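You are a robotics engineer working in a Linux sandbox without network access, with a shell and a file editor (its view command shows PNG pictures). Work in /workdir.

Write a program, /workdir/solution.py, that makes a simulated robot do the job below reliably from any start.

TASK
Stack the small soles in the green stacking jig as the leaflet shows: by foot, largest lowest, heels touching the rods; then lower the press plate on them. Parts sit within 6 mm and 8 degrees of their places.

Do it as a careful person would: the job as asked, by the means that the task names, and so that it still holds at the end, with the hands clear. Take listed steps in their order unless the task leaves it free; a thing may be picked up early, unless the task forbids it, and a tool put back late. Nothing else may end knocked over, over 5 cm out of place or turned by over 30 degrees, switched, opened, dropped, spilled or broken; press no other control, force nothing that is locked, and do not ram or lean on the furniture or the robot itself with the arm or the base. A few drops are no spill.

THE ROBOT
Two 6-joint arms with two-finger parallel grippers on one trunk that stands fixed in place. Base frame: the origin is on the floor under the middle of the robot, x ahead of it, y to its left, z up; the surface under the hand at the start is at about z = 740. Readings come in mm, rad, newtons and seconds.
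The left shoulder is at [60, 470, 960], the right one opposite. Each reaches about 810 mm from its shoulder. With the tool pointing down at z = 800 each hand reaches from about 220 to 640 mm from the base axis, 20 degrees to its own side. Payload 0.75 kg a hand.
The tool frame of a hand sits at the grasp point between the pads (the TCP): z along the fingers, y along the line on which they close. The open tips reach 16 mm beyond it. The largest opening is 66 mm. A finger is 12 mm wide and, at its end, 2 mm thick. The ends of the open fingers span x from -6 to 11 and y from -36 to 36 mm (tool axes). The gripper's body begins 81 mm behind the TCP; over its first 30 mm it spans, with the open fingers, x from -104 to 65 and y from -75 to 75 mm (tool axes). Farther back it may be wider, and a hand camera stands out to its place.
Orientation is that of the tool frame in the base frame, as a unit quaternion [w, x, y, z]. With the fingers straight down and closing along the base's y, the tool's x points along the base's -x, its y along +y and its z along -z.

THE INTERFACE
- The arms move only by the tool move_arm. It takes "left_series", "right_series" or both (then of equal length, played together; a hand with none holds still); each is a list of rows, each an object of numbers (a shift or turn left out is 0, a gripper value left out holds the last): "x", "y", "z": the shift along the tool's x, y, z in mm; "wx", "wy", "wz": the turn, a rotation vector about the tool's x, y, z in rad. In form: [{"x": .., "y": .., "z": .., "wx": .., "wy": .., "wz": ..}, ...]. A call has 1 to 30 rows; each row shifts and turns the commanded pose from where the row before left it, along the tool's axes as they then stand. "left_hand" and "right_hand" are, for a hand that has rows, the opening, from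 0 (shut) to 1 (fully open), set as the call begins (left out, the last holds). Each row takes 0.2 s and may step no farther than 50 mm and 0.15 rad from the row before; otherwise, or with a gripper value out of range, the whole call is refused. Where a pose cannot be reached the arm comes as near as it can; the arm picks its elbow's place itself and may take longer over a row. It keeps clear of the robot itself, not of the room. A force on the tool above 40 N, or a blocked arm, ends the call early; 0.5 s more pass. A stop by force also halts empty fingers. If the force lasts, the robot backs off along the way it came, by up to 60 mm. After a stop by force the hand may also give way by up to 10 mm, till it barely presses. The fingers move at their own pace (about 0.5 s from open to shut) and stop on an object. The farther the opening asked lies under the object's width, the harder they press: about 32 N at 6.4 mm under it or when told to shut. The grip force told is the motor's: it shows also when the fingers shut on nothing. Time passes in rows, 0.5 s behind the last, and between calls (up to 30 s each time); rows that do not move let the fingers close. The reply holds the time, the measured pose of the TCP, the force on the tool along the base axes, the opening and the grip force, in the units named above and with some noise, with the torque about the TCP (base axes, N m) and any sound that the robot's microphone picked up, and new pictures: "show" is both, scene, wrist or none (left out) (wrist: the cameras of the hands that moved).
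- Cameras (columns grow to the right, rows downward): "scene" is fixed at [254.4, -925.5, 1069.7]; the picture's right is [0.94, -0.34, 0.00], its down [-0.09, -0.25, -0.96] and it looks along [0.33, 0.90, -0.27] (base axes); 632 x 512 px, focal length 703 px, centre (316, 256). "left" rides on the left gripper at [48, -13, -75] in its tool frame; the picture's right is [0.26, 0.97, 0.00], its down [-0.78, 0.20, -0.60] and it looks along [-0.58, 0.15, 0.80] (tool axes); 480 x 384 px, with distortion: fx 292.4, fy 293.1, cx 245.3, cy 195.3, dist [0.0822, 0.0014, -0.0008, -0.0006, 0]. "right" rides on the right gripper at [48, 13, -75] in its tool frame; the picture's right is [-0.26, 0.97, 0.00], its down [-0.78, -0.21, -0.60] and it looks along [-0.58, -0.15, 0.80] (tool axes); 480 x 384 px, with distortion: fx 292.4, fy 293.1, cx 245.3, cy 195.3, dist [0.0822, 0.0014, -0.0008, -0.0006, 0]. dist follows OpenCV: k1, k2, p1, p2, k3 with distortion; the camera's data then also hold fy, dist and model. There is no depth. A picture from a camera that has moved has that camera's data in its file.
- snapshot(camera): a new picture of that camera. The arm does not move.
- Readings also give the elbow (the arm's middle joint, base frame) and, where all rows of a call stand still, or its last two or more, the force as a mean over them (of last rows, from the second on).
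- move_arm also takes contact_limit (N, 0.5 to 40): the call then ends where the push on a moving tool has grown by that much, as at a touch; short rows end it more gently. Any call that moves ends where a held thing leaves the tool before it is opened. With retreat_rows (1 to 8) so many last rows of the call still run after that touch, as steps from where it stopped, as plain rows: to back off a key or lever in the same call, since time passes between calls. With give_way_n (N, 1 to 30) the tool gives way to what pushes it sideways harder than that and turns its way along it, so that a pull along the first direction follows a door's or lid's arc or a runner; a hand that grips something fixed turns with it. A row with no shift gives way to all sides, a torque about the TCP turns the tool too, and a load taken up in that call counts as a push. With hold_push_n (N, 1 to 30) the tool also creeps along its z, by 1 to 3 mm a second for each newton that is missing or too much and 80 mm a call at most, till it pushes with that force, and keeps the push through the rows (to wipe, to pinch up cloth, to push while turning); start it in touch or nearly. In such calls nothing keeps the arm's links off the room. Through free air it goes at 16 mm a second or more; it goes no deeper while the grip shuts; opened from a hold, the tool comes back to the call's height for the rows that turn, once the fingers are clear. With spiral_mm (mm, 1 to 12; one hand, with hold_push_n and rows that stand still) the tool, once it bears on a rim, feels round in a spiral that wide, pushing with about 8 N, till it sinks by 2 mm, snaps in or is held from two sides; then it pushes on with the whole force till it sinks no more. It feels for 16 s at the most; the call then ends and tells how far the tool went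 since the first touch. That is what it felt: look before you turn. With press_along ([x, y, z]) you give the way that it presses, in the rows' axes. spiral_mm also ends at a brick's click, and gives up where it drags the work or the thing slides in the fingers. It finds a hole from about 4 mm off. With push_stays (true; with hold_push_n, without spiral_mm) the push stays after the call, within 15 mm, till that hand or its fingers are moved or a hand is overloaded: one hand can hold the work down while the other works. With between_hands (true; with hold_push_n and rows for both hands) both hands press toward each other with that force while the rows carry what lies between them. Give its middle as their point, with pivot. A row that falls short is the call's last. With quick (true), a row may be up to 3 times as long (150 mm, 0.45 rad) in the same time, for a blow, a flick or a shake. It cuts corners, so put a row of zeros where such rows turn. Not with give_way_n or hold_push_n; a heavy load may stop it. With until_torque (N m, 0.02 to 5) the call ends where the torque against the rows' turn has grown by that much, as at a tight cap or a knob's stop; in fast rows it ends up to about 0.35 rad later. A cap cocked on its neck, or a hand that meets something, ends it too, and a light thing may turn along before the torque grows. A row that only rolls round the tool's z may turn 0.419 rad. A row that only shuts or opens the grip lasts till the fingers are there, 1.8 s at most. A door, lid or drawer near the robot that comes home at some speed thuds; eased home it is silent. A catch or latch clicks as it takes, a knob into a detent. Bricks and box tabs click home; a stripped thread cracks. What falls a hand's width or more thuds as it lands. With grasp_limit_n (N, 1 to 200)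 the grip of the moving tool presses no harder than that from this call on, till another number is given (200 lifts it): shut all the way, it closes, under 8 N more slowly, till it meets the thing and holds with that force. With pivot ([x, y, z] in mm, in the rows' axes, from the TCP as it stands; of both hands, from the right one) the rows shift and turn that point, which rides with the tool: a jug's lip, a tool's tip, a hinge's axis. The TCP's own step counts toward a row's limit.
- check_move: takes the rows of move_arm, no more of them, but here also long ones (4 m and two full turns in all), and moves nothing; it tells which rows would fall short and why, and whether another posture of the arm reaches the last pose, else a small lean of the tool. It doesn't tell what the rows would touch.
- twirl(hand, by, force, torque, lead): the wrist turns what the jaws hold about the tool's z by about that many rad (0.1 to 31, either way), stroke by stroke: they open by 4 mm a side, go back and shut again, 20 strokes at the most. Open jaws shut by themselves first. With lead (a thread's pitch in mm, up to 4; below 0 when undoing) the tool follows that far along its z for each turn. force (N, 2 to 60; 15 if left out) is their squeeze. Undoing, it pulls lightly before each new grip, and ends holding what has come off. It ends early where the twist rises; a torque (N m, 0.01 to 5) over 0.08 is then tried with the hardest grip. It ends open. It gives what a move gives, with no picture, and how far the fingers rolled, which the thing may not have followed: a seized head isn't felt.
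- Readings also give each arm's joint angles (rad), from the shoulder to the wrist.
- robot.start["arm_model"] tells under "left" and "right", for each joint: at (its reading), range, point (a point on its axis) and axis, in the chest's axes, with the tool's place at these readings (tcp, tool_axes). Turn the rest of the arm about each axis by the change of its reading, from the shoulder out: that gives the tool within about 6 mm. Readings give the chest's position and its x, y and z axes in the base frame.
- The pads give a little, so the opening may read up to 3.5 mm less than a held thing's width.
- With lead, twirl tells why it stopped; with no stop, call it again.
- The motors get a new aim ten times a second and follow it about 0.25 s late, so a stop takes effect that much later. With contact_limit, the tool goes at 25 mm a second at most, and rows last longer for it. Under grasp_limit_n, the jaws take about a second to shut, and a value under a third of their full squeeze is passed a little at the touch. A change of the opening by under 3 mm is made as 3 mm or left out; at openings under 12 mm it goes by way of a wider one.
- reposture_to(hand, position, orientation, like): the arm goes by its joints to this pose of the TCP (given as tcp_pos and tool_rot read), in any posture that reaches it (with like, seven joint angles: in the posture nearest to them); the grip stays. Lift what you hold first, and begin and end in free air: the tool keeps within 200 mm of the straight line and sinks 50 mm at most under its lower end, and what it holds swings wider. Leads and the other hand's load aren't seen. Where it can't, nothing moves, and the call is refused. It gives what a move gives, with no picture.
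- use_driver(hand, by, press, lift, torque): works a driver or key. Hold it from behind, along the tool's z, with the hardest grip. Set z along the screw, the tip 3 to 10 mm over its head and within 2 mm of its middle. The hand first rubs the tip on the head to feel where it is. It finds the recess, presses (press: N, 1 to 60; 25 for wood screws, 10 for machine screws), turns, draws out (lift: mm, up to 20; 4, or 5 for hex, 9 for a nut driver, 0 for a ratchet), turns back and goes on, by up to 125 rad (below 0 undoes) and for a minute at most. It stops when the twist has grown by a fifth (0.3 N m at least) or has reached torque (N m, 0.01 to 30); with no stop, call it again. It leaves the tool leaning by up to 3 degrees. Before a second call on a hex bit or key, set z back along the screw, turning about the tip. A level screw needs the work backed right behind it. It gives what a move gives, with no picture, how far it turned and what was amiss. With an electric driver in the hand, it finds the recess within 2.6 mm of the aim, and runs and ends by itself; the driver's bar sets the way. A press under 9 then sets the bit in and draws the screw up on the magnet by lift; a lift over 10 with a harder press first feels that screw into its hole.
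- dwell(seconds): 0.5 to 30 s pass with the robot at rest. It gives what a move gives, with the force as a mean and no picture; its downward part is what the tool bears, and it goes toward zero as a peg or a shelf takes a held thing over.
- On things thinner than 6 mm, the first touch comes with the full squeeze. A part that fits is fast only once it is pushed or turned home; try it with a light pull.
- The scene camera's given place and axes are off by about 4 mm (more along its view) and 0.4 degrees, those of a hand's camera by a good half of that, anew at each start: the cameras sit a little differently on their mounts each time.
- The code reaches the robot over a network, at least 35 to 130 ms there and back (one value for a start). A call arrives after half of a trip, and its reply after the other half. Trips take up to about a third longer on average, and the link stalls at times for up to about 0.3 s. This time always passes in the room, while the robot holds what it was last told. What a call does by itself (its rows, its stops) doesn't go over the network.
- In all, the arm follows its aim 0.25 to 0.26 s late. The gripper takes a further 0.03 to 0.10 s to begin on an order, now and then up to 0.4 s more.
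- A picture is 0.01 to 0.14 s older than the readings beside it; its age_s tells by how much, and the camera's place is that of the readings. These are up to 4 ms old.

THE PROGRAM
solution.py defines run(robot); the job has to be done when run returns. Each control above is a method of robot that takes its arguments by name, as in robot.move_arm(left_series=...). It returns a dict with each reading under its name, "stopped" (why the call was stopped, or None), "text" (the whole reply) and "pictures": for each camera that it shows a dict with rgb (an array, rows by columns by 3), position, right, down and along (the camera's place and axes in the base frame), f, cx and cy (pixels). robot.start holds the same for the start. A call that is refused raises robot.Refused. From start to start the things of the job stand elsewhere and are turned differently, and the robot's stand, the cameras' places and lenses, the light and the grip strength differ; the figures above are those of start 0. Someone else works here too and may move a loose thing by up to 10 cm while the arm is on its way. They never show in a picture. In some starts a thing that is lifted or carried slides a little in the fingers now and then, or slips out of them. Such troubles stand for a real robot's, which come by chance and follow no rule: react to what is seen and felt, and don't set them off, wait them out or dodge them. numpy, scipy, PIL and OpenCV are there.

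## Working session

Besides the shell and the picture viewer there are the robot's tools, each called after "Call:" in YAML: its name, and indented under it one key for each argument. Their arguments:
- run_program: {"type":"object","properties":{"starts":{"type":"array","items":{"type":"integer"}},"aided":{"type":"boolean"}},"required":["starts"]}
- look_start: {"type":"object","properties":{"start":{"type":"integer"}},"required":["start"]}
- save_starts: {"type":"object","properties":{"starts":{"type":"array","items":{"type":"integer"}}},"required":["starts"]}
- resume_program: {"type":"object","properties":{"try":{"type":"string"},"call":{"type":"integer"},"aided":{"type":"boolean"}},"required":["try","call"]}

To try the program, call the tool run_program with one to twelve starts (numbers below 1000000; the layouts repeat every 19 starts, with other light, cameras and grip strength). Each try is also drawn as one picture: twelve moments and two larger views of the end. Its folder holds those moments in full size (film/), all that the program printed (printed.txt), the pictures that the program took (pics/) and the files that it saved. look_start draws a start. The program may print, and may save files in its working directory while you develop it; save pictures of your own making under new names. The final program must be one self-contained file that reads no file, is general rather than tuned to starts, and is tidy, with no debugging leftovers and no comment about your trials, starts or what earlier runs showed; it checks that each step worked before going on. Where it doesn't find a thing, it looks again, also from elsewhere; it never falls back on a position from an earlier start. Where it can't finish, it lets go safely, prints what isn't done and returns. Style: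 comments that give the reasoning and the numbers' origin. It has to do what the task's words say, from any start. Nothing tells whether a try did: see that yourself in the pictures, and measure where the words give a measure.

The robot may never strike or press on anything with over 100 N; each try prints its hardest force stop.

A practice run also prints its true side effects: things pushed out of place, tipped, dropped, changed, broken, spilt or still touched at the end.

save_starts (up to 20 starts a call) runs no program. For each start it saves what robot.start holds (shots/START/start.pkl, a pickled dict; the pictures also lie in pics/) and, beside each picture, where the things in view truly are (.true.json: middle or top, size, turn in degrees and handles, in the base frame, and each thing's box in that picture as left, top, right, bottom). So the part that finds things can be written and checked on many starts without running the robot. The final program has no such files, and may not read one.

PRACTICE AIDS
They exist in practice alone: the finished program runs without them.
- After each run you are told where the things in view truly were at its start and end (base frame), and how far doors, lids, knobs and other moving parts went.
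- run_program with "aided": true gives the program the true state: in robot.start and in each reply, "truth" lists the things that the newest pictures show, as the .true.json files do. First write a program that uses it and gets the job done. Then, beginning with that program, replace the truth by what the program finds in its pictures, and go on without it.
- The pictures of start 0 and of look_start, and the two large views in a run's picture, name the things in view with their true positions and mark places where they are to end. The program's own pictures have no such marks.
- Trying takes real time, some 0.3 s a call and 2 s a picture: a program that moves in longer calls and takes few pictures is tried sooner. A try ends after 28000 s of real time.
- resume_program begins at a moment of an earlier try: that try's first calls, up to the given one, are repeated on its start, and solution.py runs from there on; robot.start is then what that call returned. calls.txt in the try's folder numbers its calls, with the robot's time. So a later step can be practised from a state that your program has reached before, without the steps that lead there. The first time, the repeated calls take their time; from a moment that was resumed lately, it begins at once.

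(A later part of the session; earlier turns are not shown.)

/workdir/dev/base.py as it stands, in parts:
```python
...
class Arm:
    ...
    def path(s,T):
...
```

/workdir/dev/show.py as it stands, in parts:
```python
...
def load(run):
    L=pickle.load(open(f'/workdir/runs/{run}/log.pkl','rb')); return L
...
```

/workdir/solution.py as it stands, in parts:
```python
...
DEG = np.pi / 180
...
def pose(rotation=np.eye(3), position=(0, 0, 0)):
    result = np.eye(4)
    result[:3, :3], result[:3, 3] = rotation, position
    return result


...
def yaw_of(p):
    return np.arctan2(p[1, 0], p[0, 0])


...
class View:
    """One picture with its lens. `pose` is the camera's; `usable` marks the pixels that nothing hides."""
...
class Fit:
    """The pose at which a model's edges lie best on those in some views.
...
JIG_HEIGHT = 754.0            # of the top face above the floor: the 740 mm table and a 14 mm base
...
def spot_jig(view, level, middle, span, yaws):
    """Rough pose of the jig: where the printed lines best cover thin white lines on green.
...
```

Call:
run_program:
  starts: [101,102,103,104,105,106,107,108,109]

```text
start 101: the program ran to its end; ended at 973 s after 621 calls; force stops 0; side effects: none; picture: runs/031_start101/film.png
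truly, at the start (base frame, mm): red-dot right sole middle [558.0, 400.0, 758.0], turned -87.0 degrees; yellow-dot left sole middle [570.0, 310.0, 758.0], turned -94.0 degrees; green-dot right sole middle [552.0, 222.0, 758.0], turned -92.0 degrees; blue-dot left sole middle [448.0, 320.0, 758.0], turned -4.0 degrees; green-dot left sole middle [554.0, -169.0, 758.0], turned -87.0 degrees; yellow-dot right sole middle [573.0, -256.0, 758.0], turned -84.0 degrees; red-dot left sole middle [590.0, -367.0, 758.0], turned 124.0 degrees; blue-dot right sole middle [380.0, 270.0, 758.0], turned 179.0 degrees; press plate middle [403.0, -259.0, 773.0], turned -89.0 degrees; press plate board middle [503.0, -257.0, 748.0], turned -89.0 degrees; stacking jig middle [540.0, 20.0, 796.0], turned -90.0 degrees; sole board middle [500.0, 310.0, 744.0], turned -90.0 degrees
truly, at the end (base frame, mm): red-dot right sole middle [532.0, -33.0, 782.0], turned -90.0 degrees; yellow-dot left sole middle [516.0, 72.0, 820.0], turned -91.0 degrees; green-dot right sole middle [541.0, -33.0, 763.0], turned -88.0 degrees; blue-dot left sole middle [524.0, 72.0, 801.0], turned -91.0 degrees; green-dot left sole middle [541.0, 72.0, 763.0], turned -91.0 degrees; yellow-dot right sole middle [516.0, -33.0, 820.0], turned -90.0 degrees; red-dot left sole middle [532.0, 73.0, 782.0], turned -92.0 degrees; blue-dot right sole middle [524.0, -33.0, 801.0], turned -90.0 degrees; press plate middle [486.0, 21.0, 847.0], turned -90.0 degrees; sole board middle [500.0, 310.0, 744.0], turned -90.0 degrees; press plate board middle [503.0, -257.0, 748.0], turned -89.0 degrees
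the blue-dot left sole is no longer where it was
The soles are stacked and the press plate lies on them.

start 102: the program ran to its end; ended at 902 s after 548 calls; force stops 0; side effects: none; picture: runs/031_start102/film.png
truly, at the start (base frame, mm): red-dot right sole middle [508.0, 400.0, 758.0], turned -87.0 degrees; yellow-dot left sole middle [520.0, 310.0, 758.0], turned -94.0 degrees; green-dot right sole middle [502.0, 222.0, 758.0], turned -92.0 degrees; blue-dot left sole middle [398.0, 320.0, 758.0], turned -4.0 degrees; green-dot left sole middle [506.0, -179.0, 758.0], turned 88.0 degrees; yellow-dot right sole middle [527.0, -297.0, 758.0], turned -81.0 degrees; red-dot left sole middle [521.0, -388.0, 758.0], turned -89.0 degrees; blue-dot right sole middle [330.0, 270.0, 758.0], turned 179.0 degrees; press plate middle [348.0, -329.0, 773.0], turned -76.0 degrees; press plate board middle [457.0, -302.0, 748.0], turned -86.0 degrees; stacking jig middle [490.0, 20.0, 796.0], turned -90.0 degrees; sole board middle [450.0, 310.0, 744.0], turned -90.0 degrees; stacking leaflet middle [744.0, 50.0, 873.0], turned -87.0 degrees
truly, at the end (base frame, mm): red-dot right sole middle [481.0, -33.0, 782.0], turned -89.0 degrees; yellow-dot left sole middle [465.0, 74.0, 820.0], turned -90.0 degrees; green-dot right sole middle [490.0, -32.0, 763.0], turned -88.0 degrees; blue-dot left sole middle [473.0, 74.0, 801.0], turned -90.0 degrees; green-dot left sole middle [490.0, 76.0, 763.0], turned -89.0 degrees; yellow-dot right sole middle [466.0, -32.0, 820.0], turned -88.0 degrees; red-dot left sole middle [482.0, 75.0, 782.0], turned -89.0 degrees; blue-dot right sole middle [473.0, -33.0, 801.0], turned -90.0 degrees;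 press plate middle [435.0, 20.0, 847.0], turned -90.0 degrees; press plate board middle [457.0, -302.0, 748.0], turned -86.0 degrees; sole board middle [450.0, 310.0, 744.0], turned -90.0 degrees
The soles are stacked and the press plate lies on them.

start 103: the program ran to its end; ended at 1030 s after 686 calls; force stops 0; side effects: none; picture: runs/031_start103/film.png
truly, at the start (base frame, mm): red-dot right sole middle [415.0, 542.0, 758.0], turned 86.0 degrees; yellow-dot left sole middle [489.0, 419.0, 758.0], turned 111.0 degrees; green-dot right sole middle [452.0, 322.0, 758.0], turned -92.0 degrees; blue-dot left sole middle [348.0, 420.0, 758.0], turned -4.0 degrees; green-dot left sole middle [462.0, -87.0, 758.0], turned -83.0 degrees; yellow-dot right sole middle [487.0, -172.0, 758.0], turned -80.0 degrees; red-dot left sole middle [483.0, -264.0, 758.0], turned -88.0 degrees; blue-dot right sole middle [280.0, 370.0, 758.0], turned 179.0 degrees; press plate middle [318.0, -187.0, 773.0], turned -85.0 degrees; press plate board middle [417.0, -179.0, 748.0], turned -85.0 degrees; stacking jig middle [440.0, 120.0, 796.0], turned -90.0 degrees; sole board middle [400.0, 410.0, 744.0], turned -90.0 degrees; stacking leaflet middle [705.0, 136.0, 873.0], turned -88.0 degrees
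truly, at the end (base frame, mm): red-dot right sole middle [415.0, 542.0, 758.0], turned 86.0 degrees; yellow-dot left sole middle [489.0, 419.0, 758.0], turned 111.0 degrees; green-dot right sole middle [452.0, 322.0, 758.0], turned -92.0 degrees; blue-dot left sole middle [348.0, 420.0, 758.0], turned -4.0 degrees; green-dot left sole middle [462.0, -87.0, 758.0], turned -83.0 degrees; yellow-dot right sole middle [487.0, -172.0, 758.0], turned -80.0 degrees; red-dot left sole middle [483.0, -264.0, 758.0], turned -88.0 degrees; blue-dot right sole middle [280.0, 370.0, 758.0], turned 179.0 degrees; press plate middle [318.0, -187.0, 773.0], turned -85.0 degrees; sole board middle [400.0, 410.0, 744.0], turned -90.0 degrees; press plate board middle [417.0, -179.0, 748.0], turned -85.0 degrees; stacking jig middle [440.0, 120.0, 796.0], turned -90.0 degrees
the left hand's camera does not show the jig clearly
the left hand's camera does not show the jig clearly
the left hand's camera does not show the jig clearly
the left hand's camera does not show the jig clearly
the left hand's camera does not show the jig clearly
the left hand's camera does not show the jig clearly
the left hand's camera does not show the jig clearly
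the left hand's camera does not show the jig clearly
the left hand's camera does not show the jig clearly
the left hand's camera does not show the jig clearly
the left hand's camera does not show the jig clearly
the left hand's camera does not show the jig clearly
the left hand's camera does not show the jig clearly
the left hand's camera does not show the jig clearly
the left hand's camera does not show the jig clearly
the left hand's camera does not show the jig clearly
the left hand's camera does not show the jig clearly
the left hand's camera does not show the jig clearly
the left hand's camera does not show the jig clearly
the left hand's camera does not show the jig clearly
the left hand's camera does not show the jig clearly
the left hand's camera does not show the jig clearly
the left hand's camera does not show the jig clearly
the left hand's camera does not show the jig clearly
the left hand's camera does not show the jig clearly
the left hand's camera does not show the jig clearly
Not done. Not in place: green-dot left sole, green-dot right sole, red-dot left sole, red-dot right sole, blue-dot left sole, blue-dot right sole, yellow-dot left sole, yellow-dot right sole, press plate

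start 104: the program ran to its end; ended at 742 s after 484 calls; force stops 0; side effects: none; picture: runs/031_start104/film.png
truly, at the start (base frame, mm): red-dot right sole middle [515.0, 454.0, 758.0], turned -83.0 degrees; yellow-dot left sole middle [533.0, 365.0, 758.0], turned -90.0 degrees; green-dot right sole middle [521.0, 276.0, 758.0], turned -88.0 degrees; blue-dot left sole middle [410.0, 367.0, 758.0], turned 0.0 degrees; green-dot left sole middle [500.0, -150.0, 758.0], turned 85.0 degrees; yellow-dot right sole middle [527.0, -235.0, 758.0], turned -86.0 degrees; red-dot left sole middle [513.0, -325.0, 758.0], turned -94.0 degrees; blue-dot right sole middle [346.0, 312.0, 758.0], turned -177.0 degrees; press plate middle [356.0, -311.0, 771.0], turned -75.0 degrees; press plate board middle [457.0, -233.0, 748.0], turned -91.0 degrees; stacking jig middle [490.0, 70.0, 796.0], turned -90.0 degrees; sole board middle [463.0, 360.0, 744.0], turned -86.0 degrees
truly, at the end (base frame, mm): red-dot right sole middle [481.0, 17.0, 782.0], turned -89.0 degrees; yellow-dot left sole middle [465.0, 123.0, 820.0], turned -91.0 degrees; green-dot right sole middle [489.0, 18.0, 763.0], turned -90.0 degrees; blue-dot left sole middle [474.0, 124.0, 801.0], turned -90.0 degrees; green-dot left sole middle [489.0, 124.0, 763.0], turned -90.0 degrees; yellow-dot right sole middle [466.0, 16.0, 820.0], turned -90.0 degrees; red-dot left sole middle [482.0, 124.0, 782.0], turned -90.0 degrees; blue-dot right sole middle [473.0, 18.0, 801.0], turned -88.0 degrees; press plate middle [436.0, 71.0, 847.0], turned -90.0 degrees; sole board middle [463.0, 360.0, 744.0], turned -86.0 degrees; press plate board middle [457.0, -233.0, 748.0],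 turned -91.0 degrees
the green-dot left sole is no longer where it was
The soles are stacked and the press plate lies on them.

start 105: the program ran to its end; ended at 966 s after 608 calls; force stops 0; side effects: none; picture: runs/031_start105/film.png
truly, at the start (base frame, mm): red-dot right sole middle [559.0, 442.0, 758.0], turned -88.0 degrees; yellow-dot left sole middle [570.0, 351.0, 758.0], turned -95.0 degrees; green-dot right sole middle [551.0, 264.0, 758.0], turned -93.0 degrees; blue-dot left sole middle [448.0, 363.0, 758.0], turned -5.0 degrees; green-dot left sole middle [559.0, -137.0, 758.0], turned -86.0 degrees; yellow-dot right sole middle [580.0, -224.0, 758.0], turned -83.0 degrees; red-dot left sole middle [571.0, -315.0, 758.0], turned -91.0 degrees; blue-dot right sole middle [326.0, 293.0, 754.0], turned -179.0 degrees; press plate middle [362.0, -99.0, 766.0], turned 94.0 degrees; stacking jig middle [540.0, 70.0, 796.0], turned -90.0 degrees; sole board middle [500.0, 352.0, 744.0], turned -91.0 degrees
truly, at the end (base frame, mm): red-dot right sole middle [532.0, 17.0, 782.0], turned -90.0 degrees; yellow-dot left sole middle [514.0, 124.0, 820.0], turned -90.0 degrees; green-dot right sole middle [538.0, 16.0, 763.0], turned -90.0 degrees; blue-dot left sole middle [524.0, 124.0, 801.0], turned -90.0 degrees; green-dot left sole middle [539.0, 122.0, 763.0], turned -91.0 degrees; yellow-dot right sole middle [515.0, 18.0, 820.0], turned -88.0 degrees; red-dot left sole middle [531.0, 123.0, 782.0], turned -90.0 degrees; blue-dot right sole middle [525.0, 18.0, 801.0], turned -89.0 degrees; press plate middle [485.0, 69.0, 847.0], turned -90.0 degrees; sole board middle [500.0, 352.0, 744.0], turned -91.0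 degrees; press plate board middle [510.0, -227.0, 748.0], turned -88.0 degrees
the left arm has no free way
the yellow-dot left sole is no longer where it was
The soles are stacked and the press plate lies on them.

start 106: the program ran to its end; ended at 816 s after 528 calls; force stops 0; side effects: none; picture: runs/031_start106/film.png
truly, at the start (base frame, mm): red-dot right sole middle [482.0, 448.0, 758.0], turned 2.0 degrees; yellow-dot left sole middle [530.0, 310.0, 758.0], turned -91.0 degrees; green-dot right sole middle [516.0, 222.0, 758.0], turned -89.0 degrees; blue-dot left sole middle [408.0, 315.0, 758.0], turned -1.0 degrees; green-dot left sole middle [509.0, -186.0, 758.0], turned -92.0 degrees; yellow-dot right sole middle [520.0, -275.0, 758.0], turned -89.0 degrees; red-dot left sole middle [504.0, -389.0, 758.0], turned -62.0 degrees; blue-dot right sole middle [342.0, 262.0, 758.0], turned -178.0 degrees; press plate middle [316.0, -109.0, 765.0], turned -98.0 degrees; stacking jig middle [490.0, 20.0, 796.0], turned -90.0 degrees; sole board middle [460.0, 307.0, 744.0], turned -87.0 degrees; press plate board middle [450.0, -270.0, 748.0], turned -94.0 degrees; stacking leaflet middle [741.0, 65.0, 873.0], turned -89.0 degrees
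truly, at the end (base frame, mm): red-dot right sole middle [482.0, -32.0, 782.0], turned -90.0 degrees; yellow-dot left sole middle [465.0, 74.0, 820.0], turned -90.0 degrees; green-dot right sole middle [490.0, -32.0, 763.0], turned -88.0 degrees; blue-dot left sole middle [473.0, 72.0, 801.0], turned -92.0 degrees; green-dot left sole middle [490.0, 73.0, 763.0], turned -91.0 degrees; yellow-dot right sole middle [464.0, -33.0, 820.0], turned -89.0 degrees; red-dot left sole middle [481.0, 73.0, 782.0], turned -91.0 degrees; blue-dot right sole middle [473.0, -34.0, 801.0], turned -90.0 degrees; press plate middle [436.0, 19.0, 847.0], turned -90.0 degrees; press plate board middle [450.0, -270.0, 748.0], turned -94.0 degrees; sole board middle [460.0, 307.0, 744.0], turned -87.0 degrees
The soles are stacked and the press plate lies on them.

start 107: the program ran to its end; ended at 777 s after 488 calls; force stops 0; side effects: none; picture: runs/031_start107/film.png
truly, at the start (base frame, mm): red-dot right sole middle [468.0, 508.0, 758.0], turned -84.0 degrees; yellow-dot left sole middle [485.0, 418.0, 758.0], turned -91.0 degrees; green-dot right sole middle [473.0, 330.0, 758.0], turned -89.0 degrees; blue-dot left sole middle [363.0, 421.0, 758.0], turned -1.0 degrees; green-dot left sole middle [465.0, -99.0, 758.0], turned 90.0 degrees; yellow-dot right sole middle [468.0, -200.0, 758.0], turned -90.0 degrees; red-dot left sole middle [449.0, -289.0, 758.0], turned -98.0 degrees; blue-dot right sole middle [298.0, 367.0, 758.0], turned -178.0 degrees; press plate middle [299.0, -185.0, 773.0], turned -95.0 degrees; stacking jig middle [440.0, 120.0, 796.0], turned -90.0 degrees; press plate board middle [399.0, -194.0, 748.0], turned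 -95.0 degrees; sole board middle [415.0, 414.0, 744.0], turned -87.0 degrees; stacking leaflet middle [708.0, 125.0, 873.0], turned -90.0 degrees
truly, at the end (base frame, mm): red-dot right sole middle [431.0, 67.0, 782.0], turned -89.0 degrees; yellow-dot left sole middle [414.0, 174.0, 820.0], turned -90.0 degrees; green-dot right sole middle [440.0, 68.0, 763.0], turned -88.0 degrees; blue-dot left sole middle [425.0, 172.0, 801.0], turned -90.0 degrees; green-dot left sole middle [439.0, 172.0, 763.0], turned -90.0 degrees; yellow-dot right sole middle [415.0, 68.0, 820.0], turned -88.0 degrees; red-dot left sole middle [431.0, 175.0, 782.0], turned -89.0 degrees; blue-dot right sole middle [423.0, 67.0, 801.0], turned -89.0 degrees; press plate middle [386.0, 121.0, 847.0], turned -90.0 degrees; sole board middle [415.0, 414.0, 744.0], turned -87.0 degrees; press plate board middle [399.0, -194.0, 748.0], turned -95.0 degrees; stacking jig middle [440.0, 120.0, 796.0], turned -90.0 degrees
The soles are stacked and the press plate lies on them.

start 108: the program ran to its end; ended at 930 s after 592 calls; force stops 0; side effects: none; picture: runs/031_start108/film.png
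truly, at the start (base frame, mm): red-dot right sole middle [511.0, 393.0, 758.0], turned -89.0 degrees; yellow-dot left sole middle [557.0, 301.0, 758.0], turned 101.0 degrees; green-dot right sole middle [498.0, 216.0, 758.0], turned -94.0 degrees; blue-dot left sole middle [398.0, 318.0, 758.0], turned -6.0 degrees; green-dot left sole middle [519.0, -207.0, 758.0], turned -96.0 degrees; yellow-dot right sole middle [526.0, -296.0, 758.0], turned -93.0 degrees; red-dot left sole middle [502.0, -384.0, 758.0], turned -101.0 degrees; blue-dot right sole middle [328.0, 270.0, 758.0], turned 177.0 degrees; press plate middle [317.0, -357.0, 770.0], turned 104.0 degrees; stacking jig middle [490.0, 20.0, 796.0], turned -90.0 degrees; sole board middle [449.0, 305.0, 744.0], turned -92.0 degrees; press plate board middle [456.0, -287.0, 748.0], turned -98.0 degrees
truly, at the end (base frame, mm): red-dot right sole middle [481.0, -33.0, 782.0], turned -89.0 degrees; yellow-dot left sole middle [465.0, 73.0, 820.0], turned -91.0 degrees; green-dot right sole middle [489.0, -33.0, 763.0], turned -89.0 degrees; blue-dot left sole middle [475.0, 72.0, 801.0], turned -91.0 degrees; green-dot left sole middle [489.0, 74.0, 763.0], turned -90.0 degrees; yellow-dot right sole middle [465.0, -34.0, 820.0], turned -90.0 degrees; red-dot left sole middle [483.0, 71.0, 782.0], turned -91.0 degrees; blue-dot right sole middle [474.0, -31.0, 801.0], turned -87.0 degrees; press plate middle [436.0, 21.0, 847.0], turned -90.0 degrees; sole board middle [449.0, 305.0, 744.0], turned -92.0 degrees; press plate board middle [456.0, -287.0, 748.0], turned -98.0 degrees
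The soles are stacked and the press plate lies on them.

start 109: the program ran to its end; ended at 944 s after 587 calls; force stops 0; side effects: none; picture: runs/031_start109/film.png
truly, at the start (base frame, mm): red-dot right sole middle [508.0, 351.0, 758.0], turned -87.0 degrees; yellow-dot left sole middle [520.0, 260.0, 758.0], turned -94.0 degrees; green-dot right sole middle [502.0, 173.0, 758.0], turned -92.0 degrees; blue-dot left sole middle [398.0, 270.0, 758.0], turned -4.0 degrees; green-dot left sole middle [512.0, -216.0, 758.0], turned 87.0 degrees; yellow-dot right sole middle [522.0, -318.0, 758.0], turned -83.0 degrees; red-dot left sole middle [509.0, -439.0, 758.0], turned -104.0 degrees; blue-dot right sole middle [330.0, 220.0, 758.0], turned 179.0 degrees; press plate middle [351.0, -323.0, 773.0], turned -88.0 degrees; sole board middle [450.0, 260.0, 744.0], turned -90.0 degrees; stacking jig middle [490.0, -30.0, 796.0], turned -90.0 degrees; press plate board middle [452.0, -320.0, 748.0], turned -88.0 degrees
truly, at the end (base frame, mm): red-dot right sole middle [481.0, -84.0, 782.0], turned -90.0 degrees; yellow-dot left sole middle [464.0, 24.0, 820.0], turned -90.0 degrees; green-dot right sole middle [488.0, -85.0, 763.0], turned -91.0 degrees; blue-dot left sole middle [473.0, 25.0, 801.0], turned -89.0 degrees; green-dot left sole middle [488.0, 25.0, 763.0], turned -89.0 degrees; yellow-dot right sole middle [465.0, -83.0, 820.0], turned -90.0 degrees; red-dot left sole middle [481.0, 24.0, 782.0], turned -90.0 degrees; blue-dot right sole middle [474.0, -84.0, 801.0], turned -90.0 degrees; press plate middle [436.0, -29.0, 847.0], turned -90.0 degrees; press plate board middle [452.0, -320.0, 748.0], turned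 -88.0 degrees; sole board middle [450.0, 260.0, 744.0], turned -90.0 degrees
the left arm did not get where it was sent
The soles are stacked and the press plate lies on them.
```

```bash
cd /workdir && ls runs/031_start103/pics | head -30; ls runs/031_start103/pics | wc -l; cat runs/031_start103/pics/$(ls runs/031_start103/pics | grep json | sed -n 5p)
```

```text
000_left.json
000_left.png
000_right.json
000_right.png
000_scene.json
000_scene.png
004_left.json
004_left.png
006_left.json
006_left.png
009_left.json
009_left.png
011_left.json
011_left.png
014_left.json
014_left.png
016_left.json
016_left.png
019_left.json
019_left.png
021_left.json
021_left.png
024_left.json
024_left.png
026_left.json
026_left.png
029_left.json
029_left.png
031_left.json
031_left.png
630
{"position": [211.4, 59.3, 982.4], "right": [-0.8025, 0.463, -0.3763], "down": [0.2795, 0.849, 0.4484], "along": [0.5271, 0.2547, -0.8107], "f": 292.4, "cx": 245.3, "cy": 195.3, "fy": 293.1, "dist": [0.0822, 0.0014, -0.0008, -0.0006, 0], "model": "radial", "age_s": 0.092}
```

View /workdir/runs/031_start103/film.png

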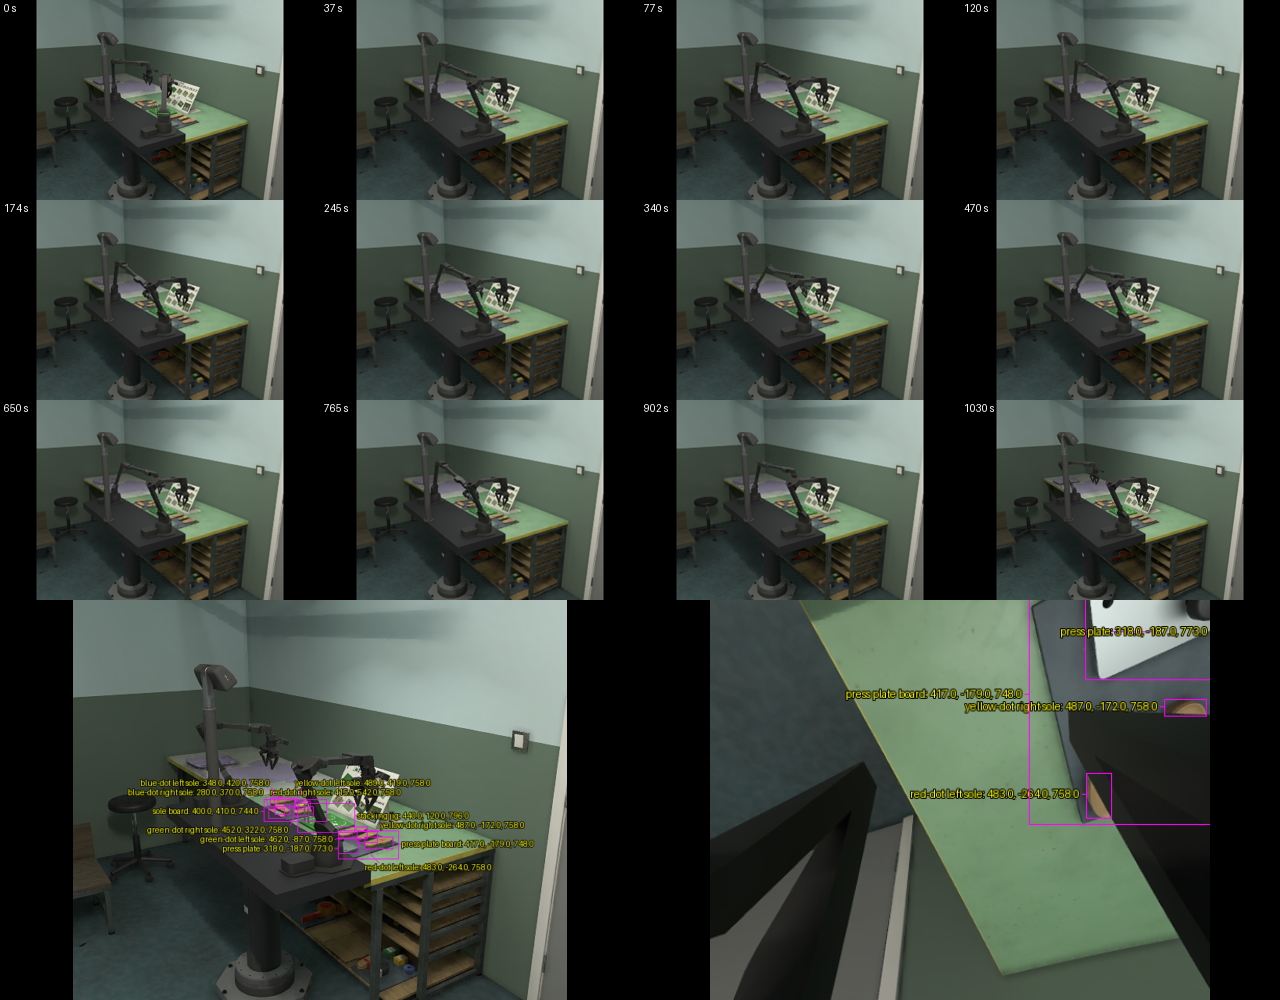

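Call:
save_starts:
  starts: [103]

```text
shots/103: start.pkl, pics/000_scene.true.json, pics/000_right.true.json, pics/000_left.true.json
```

```bash
cd /workdir && cat > /tmp/j1.py <<'EOF'
import sys,pickle,json,glob,os
sys.path.insert(0,'/workdir')
from solution import *
np.set_printoptions(precision=1,suppress=True)
for d in sorted(glob.glob('shots/*/start.pkl'),key=lambda s:int(s.split('/')[1])):
    k=d.split('/')[1]
    st=pickle.load(open(d,'rb'))
    tj=None
    for cam in ('scene','left','right'):
        T=json.load(open(f'shots/{k}/pics/000_{cam}.true.json'))
        T=T if isinstance(T,list) else T.get('things',T)
        for t in T:
            if t['name']=='stacking jig': tj=t
    out=[]
    v=View(st['pictures']['scene'])
    rough = spot_jig(v, JIG_HEIGHT, (450, 0), (250, 350), np.arange(0, 360, 4) * DEG)
    fit = Fit(match_lines, [v], rough, (0.05, 0.05, 0.1, 20, 20, 10), (10, 8, 6, 4, 3, 2, 2))
    ok=fit.share > 0.65 and fit.count > 70
    print(k,'cam',v.pose[:3,3],'f%.0f'%v.focal[0],'dist %.0f'%np.linalg.norm(v.pose[:3,3]-fit.pose[:3,3]),'OK ' if ok else 'no ','n%d s%.2f'%(fit.count,fit.share),'err',None if tj is None else fit.pose[:2,3]-tj['centre'][:2],'yaw %.1f'%(yaw_of(fit.pose)/DEG))
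EOF
python3 /tmp/j1.py
```

```text
0 cam [ 254.4 -925.5 1069.7] f703 dist 988 OK  n204 s0.85 err [-7.8 -2.5] yaw 0.2
1 cam [  21.8 -797.3 1258.3] f626 dist 1071 OK  n223 s0.93 err [3.9 2.7] yaw -0.2
2 cam [ 277.2  863.8 1060.8] f691 dist 969 OK  n217 s0.90 err [-4.6 -3.2] yaw -0.2
3 cam [ 106.8 -785.9 1152.7] f656 dist 994 OK  n221 s0.92 err [-6.   1.7] yaw 0.1
4 cam [  79.4 1179.7 1153.9] f703 dist 1388 OK  n178 s0.74 err [6.9 2.1] yaw 0.1
5 cam [ 187.5 -824.8 1104.5] f702 dist 986 OK  n220 s0.92 err [-1.3  6.8] yaw 0.2
6 cam [  72.3 -782.5 1255.6] f627 dist 1061 OK  n223 s0.93 err [2.3 0.2] yaw 0.1
7 cam [  30.1 -746.6 1281.7] f677 dist 1041 OK  n221 s0.92 err [-5.1 10.7] yaw 0.3
8 cam [ 146.1 -752.1 1134.4] f703 dist 999 OK  n214 s0.89 err [-5.7  7. ] yaw 0.3
9 cam [  35.9 1200.8 1275.2] f703 dist 1329 OK  n224 s0.93 err [ 2.9 -2.6] yaw 0.2
10 cam [  75.5 -726.5 1087.2] f639 dist 986 OK  n216 s0.90 err [6.7 5.7] yaw -0.1
11 cam [  40.  1274.4 1229.6] f703 dist 1428 OK  n193 s0.80 err [  5.5 -11.6] yaw -0.1
12 cam [ 110.9  950.5 1211.3] f703 dist 1009 OK  n218 s0.91 err [  0.1 -11.9] yaw -0.0
13 cam [ 139.1  810.1 1179.7] f632 dist 967 OK  n224 s0.93 err [ 8.9 -0.3] yaw 0.2
14 cam [ 205.7 -938.2 1106.3] f703 dist 1015 OK  n209 s0.87 err [ 2.6 -1.3] yaw 0.1
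15 cam [  86.2 -838.1 1078.2] f703 dist 987 OK  n216 s0.90 err [2.  5.2] yaw 0.2
16 cam [  -93.6 -1051.5  1364.9] f703 dist 1353 OK  n220 s0.92 err [-1.6 11.5] yaw 0.5
17 cam [  34.9  893.1 1188.3] f703 dist 1083 OK  n225 s0.94 err [11.  -2.8] yaw -0.0
18 cam [  79.1  809.3 1163.4] f669 dist 976 OK  n223 s0.93 err [-2.6  1.9] yaw -0.4
103 cam [-1040.4 -2131.8  1719.6] f703 dist 2809 OK  n169 s0.70 err [-61.6 -30.7] yaw -36.7
```

```bash
cd /workdir && python3 -c "
import cv2,numpy as np,glob
fs=['runs/031_start103/pics/000_scene.png']+sorted(glob.glob('runs/031_start103/pics/*left.png'))[:5]
ims=[cv2.resize(cv2.imread(f),(480,384)) for f in fs]
cv2.imwrite('v/a.png',np.vstack([np.hstack(ims[:3]),np.hstack(ims[3:])]))"
```

```text
(no output)
```

View /workdir/v/a.png

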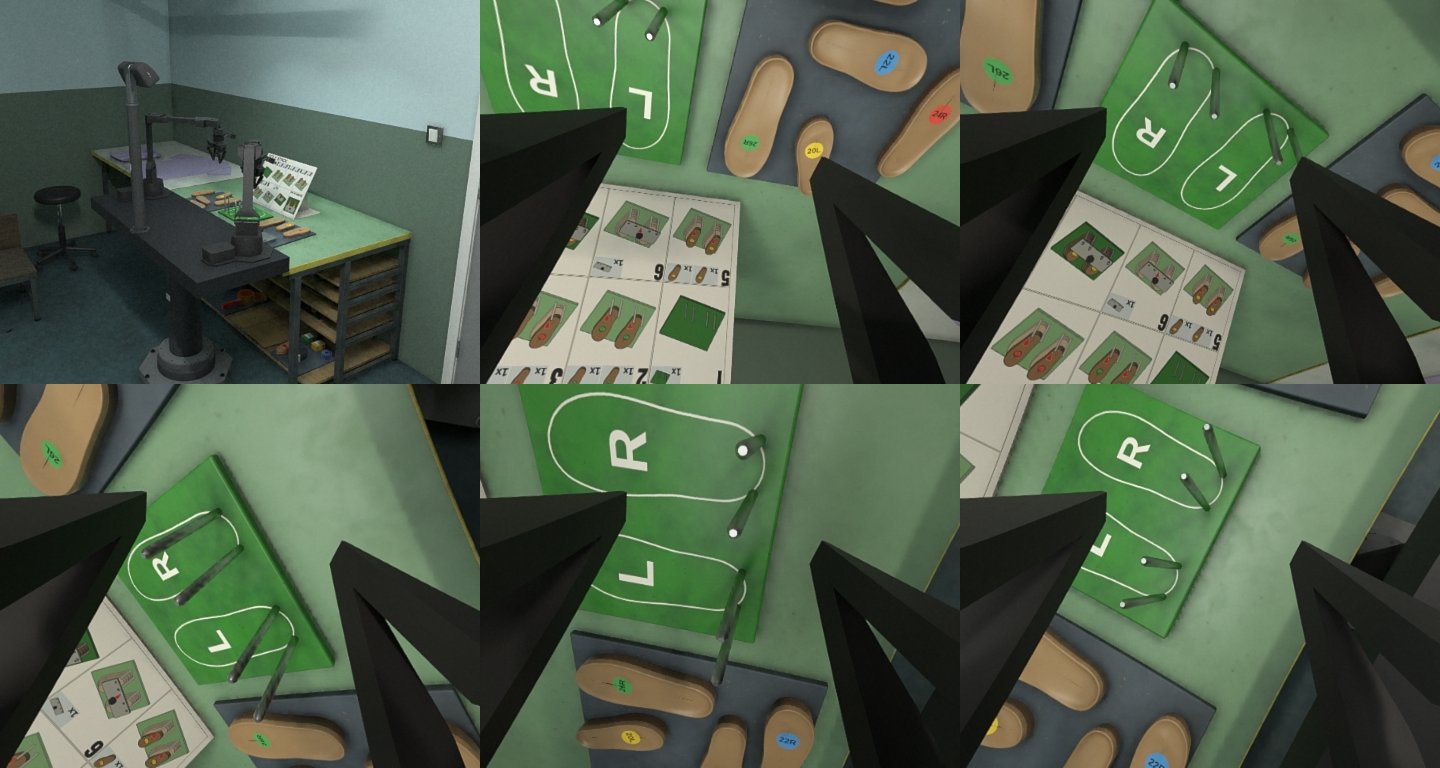

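Call:
save_starts:
  starts: [200,201,202,203,204,205,206,207,208,209,210,211,212,213,214,215,216,217,218,219]

```text
shots/200: start.pkl, pics/000_scene.true.json, pics/000_right.true.json, pics/000_left.true.json
shots/201: start.pkl, pics/000_scene.true.json, pics/000_right.true.json, pics/000_left.true.json
shots/202: start.pkl, pics/000_scene.true.json, pics/000_right.true.json, pics/000_left.true.json
shots/203: start.pkl, pics/000_scene.true.json, pics/000_right.true.json, pics/000_left.true.json
shots/204: start.pkl, pics/000_scene.true.json, pics/000_right.true.json, pics/000_left.true.json
shots/205: start.pkl, pics/000_scene.true.json, pics/000_right.true.json, pics/000_left.true.json
shots/206: start.pkl, pics/000_scene.true.json, pics/000_right.true.json, pics/000_left.true.json
shots/207: start.pkl, pics/000_scene.true.json, pics/000_right.true.json, pics/000_left.true.json
shots/208: start.pkl, pics/000_scene.true.json, pics/000_right.true.json, pics/000_left.true.json
shots/209: start.pkl, pics/000_scene.true.json, pics/000_right.true.json, pics/000_left.true.json
shots/210: start.pkl, pics/000_scene.true.json, pics/000_right.true.json, pics/000_left.true.json
shots/211: start.pkl, pics/000_scene.true.json, pics/000_right.true.json, pics/000_left.true.json
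shots/212: start.pkl, pics/000_scene.true.json, pics/000_right.true.json, pics/000_left.true.json
shots/213: start.pkl, pics/000_scene.true.json, pics/000_right.true.json, pics/000_left.true.json
shots/214: start.pkl, pics/000_scene.true.json, pics/000_right.true.json, pics/000_left.true.json
shots/215: start.pkl, pics/000_scene.true.json, pics/000_right.true.json, pics/000_left.true.json
shots/216: start.pkl, pics/000_scene.true.json, pics/000_right.true.json, pics/000_left.true.json
shots/217: start.pkl, pics/000_scene.true.json, pics/000_right.true.json, pics/000_left.true.json
shots/218: start.pkl, pics/000_scene.true.json, pics/000_right.true.json, pics/000_left.true.json
shots/219: start.pkl, pics/000_scene.true.json, pics/000_right.true.json, pics/000_left.true.json
```

Call:
save_starts:
  starts: [220,221,222,223,224,225,226,227,228,229,230,231,232,233,234,235,236,237,238,239]

```text
shots/220: start.pkl, pics/000_scene.true.json, pics/000_right.true.json, pics/000_left.true.json
shots/221: start.pkl, pics/000_scene.true.json, pics/000_right.true.json, pics/000_left.true.json
shots/222: start.pkl, pics/000_scene.true.json, pics/000_right.true.json, pics/000_left.true.json
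shots/223: start.pkl, pics/000_scene.true.json, pics/000_right.true.json, pics/000_left.true.json
shots/224: start.pkl, pics/000_scene.true.json, pics/000_right.true.json, pics/000_left.true.json
shots/225: start.pkl, pics/000_scene.true.json, pics/000_right.true.json, pics/000_left.true.json
shots/226: start.pkl, pics/000_scene.true.json, pics/000_right.true.json, pics/000_left.true.json
shots/227: start.pkl, pics/000_scene.true.json, pics/000_right.true.json, pics/000_left.true.json
shots/228: start.pkl, pics/000_scene.true.json, pics/000_right.true.json, pics/000_left.true.json
shots/229: start.pkl, pics/000_scene.true.json, pics/000_right.true.json, pics/000_left.true.json
shots/230: start.pkl, pics/000_scene.true.json, pics/000_right.true.json, pics/000_left.true.json
shots/231: start.pkl, pics/000_scene.true.json, pics/000_right.true.json, pics/000_left.true.json
shots/232: start.pkl, pics/000_scene.true.json, pics/000_right.true.json, pics/000_left.true.json
shots/233: start.pkl, pics/000_scene.true.json, pics/000_right.true.json, pics/000_left.true.json
shots/234: start.pkl, pics/000_scene.true.json, pics/000_right.true.json, pics/000_left.true.json
shots/235: start.pkl, pics/000_scene.true.json, pics/000_right.true.json, pics/000_left.true.json
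shots/236: start.pkl, pics/000_scene.true.json, pics/000_right.true.json, pics/000_left.true.json
shots/237: start.pkl, pics/000_scene.true.json, pics/000_right.true.json, pics/000_left.true.json
shots/238: start.pkl, pics/000_scene.true.json, pics/000_right.true.json, pics/000_left.true.json
shots/239: start.pkl, pics/000_scene.true.json, pics/000_right.true.json, pics/000_left.true.json
```

Call:
save_starts:
  starts: [240,241,242,243,244,245,246,247,248,249,250,251,252,253,254,255,256,257,258,259]

```text
shots/240: start.pkl, pics/000_scene.true.json, pics/000_right.true.json, pics/000_left.true.json
shots/241: start.pkl, pics/000_scene.true.json, pics/000_right.true.json, pics/000_left.true.json
shots/242: start.pkl, pics/000_scene.true.json, pics/000_right.true.json, pics/000_left.true.json
shots/243: start.pkl, pics/000_scene.true.json, pics/000_right.true.json, pics/000_left.true.json
shots/244: start.pkl, pics/000_scene.true.json, pics/000_right.true.json, pics/000_left.true.json
shots/245: start.pkl, pics/000_scene.true.json, pics/000_right.true.json, pics/000_left.true.json
shots/246: start.pkl, pics/000_scene.true.json, pics/000_right.true.json, pics/000_left.true.json
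shots/247: start.pkl, pics/000_scene.true.json, pics/000_right.true.json, pics/000_left.true.json
shots/248: start.pkl, pics/000_scene.true.json, pics/000_right.true.json, pics/000_left.true.json
shots/249: start.pkl, pics/000_scene.true.json, pics/000_right.true.json, pics/000_left.true.json
shots/250: start.pkl, pics/000_scene.true.json, pics/000_right.true.json, pics/000_left.true.json
shots/251: start.pkl, pics/000_scene.true.json, pics/000_right.true.json, pics/000_left.true.json
shots/252: start.pkl, pics/000_scene.true.json, pics/000_right.true.json, pics/000_left.true.json
shots/253: start.pkl, pics/000_scene.true.json, pics/000_right.true.json, pics/000_left.true.json
shots/254: start.pkl, pics/000_scene.true.json, pics/000_right.true.json, pics/000_left.true.json
shots/255: start.pkl, pics/000_scene.true.json, pics/000_right.true.json, pics/000_left.true.json
shots/256: start.pkl, pics/000_scene.true.json, pics/000_right.true.json, pics/000_left.true.json
shots/257: start.pkl, pics/000_scene.true.json, pics/000_right.true.json, pics/000_left.true.json
shots/258: start.pkl, pics/000_scene.true.json, pics/000_right.true.json, pics/000_left.true.json
shots/259: start.pkl, pics/000_scene.true.json, pics/000_right.true.json, pics/000_left.true.json
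```

Call:
save_starts:
  starts: [5000,5001,5002,5003,5004,5005,5006,5007,5008,5009,70010,70011,70012,70013,70014,900015,900016,900017,900018,900019]

```text
shots/5000: start.pkl, pics/000_scene.true.json, pics/000_right.true.json, pics/000_left.true.json
shots/5001: start.pkl, pics/000_scene.true.json, pics/000_right.true.json, pics/000_left.true.json
shots/5002: start.pkl, pics/000_scene.true.json, pics/000_right.true.json, pics/000_left.true.json
shots/5003: start.pkl, pics/000_scene.true.json, pics/000_right.true.json, pics/000_left.true.json
shots/5004: start.pkl, pics/000_scene.true.json, pics/000_right.true.json, pics/000_left.true.json
shots/5005: start.pkl, pics/000_scene.true.json, pics/000_right.true.json, pics/000_left.true.json
shots/5006: start.pkl, pics/000_scene.true.json, pics/000_right.true.json, pics/000_left.true.json
shots/5007: start.pkl, pics/000_scene.true.json, pics/000_right.true.json, pics/000_left.true.json
shots/5008: start.pkl, pics/000_scene.true.json, pics/000_right.true.json, pics/000_left.true.json
shots/5009: start.pkl, pics/000_scene.true.json, pics/000_right.true.json, pics/000_left.true.json
shots/70010: start.pkl, pics/000_scene.true.json, pics/000_right.true.json, pics/000_left.true.json
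shots/70011: start.pkl, pics/000_scene.true.json, pics/000_right.true.json, pics/000_left.true.json
shots/70012: start.pkl, pics/000_scene.true.json, pics/000_right.true.json, pics/000_left.true.json
shots/70013: start.pkl, pics/000_scene.true.json, pics/000_right.true.json, pics/000_left.true.json
shots/70014: start.pkl, pics/000_scene.true.json, pics/000_right.true.json, pics/000_left.true.json
shots/900015: start.pkl, pics/000_scene.true.json, pics/000_right.true.json, pics/000_left.true.json
shots/900016: start.pkl, pics/000_scene.true.json, pics/000_right.true.json, pics/000_left.true.json
shots/900017: start.pkl, pics/000_scene.true.json, pics/000_right.true.json, pics/000_left.true.json
shots/900018: start.pkl, pics/000_scene.true.json, pics/000_right.true.json, pics/000_left.true.json
shots/900019: start.pkl, pics/000_scene.true.json, pics/000_right.true.json, pics/000_left.true.json
```

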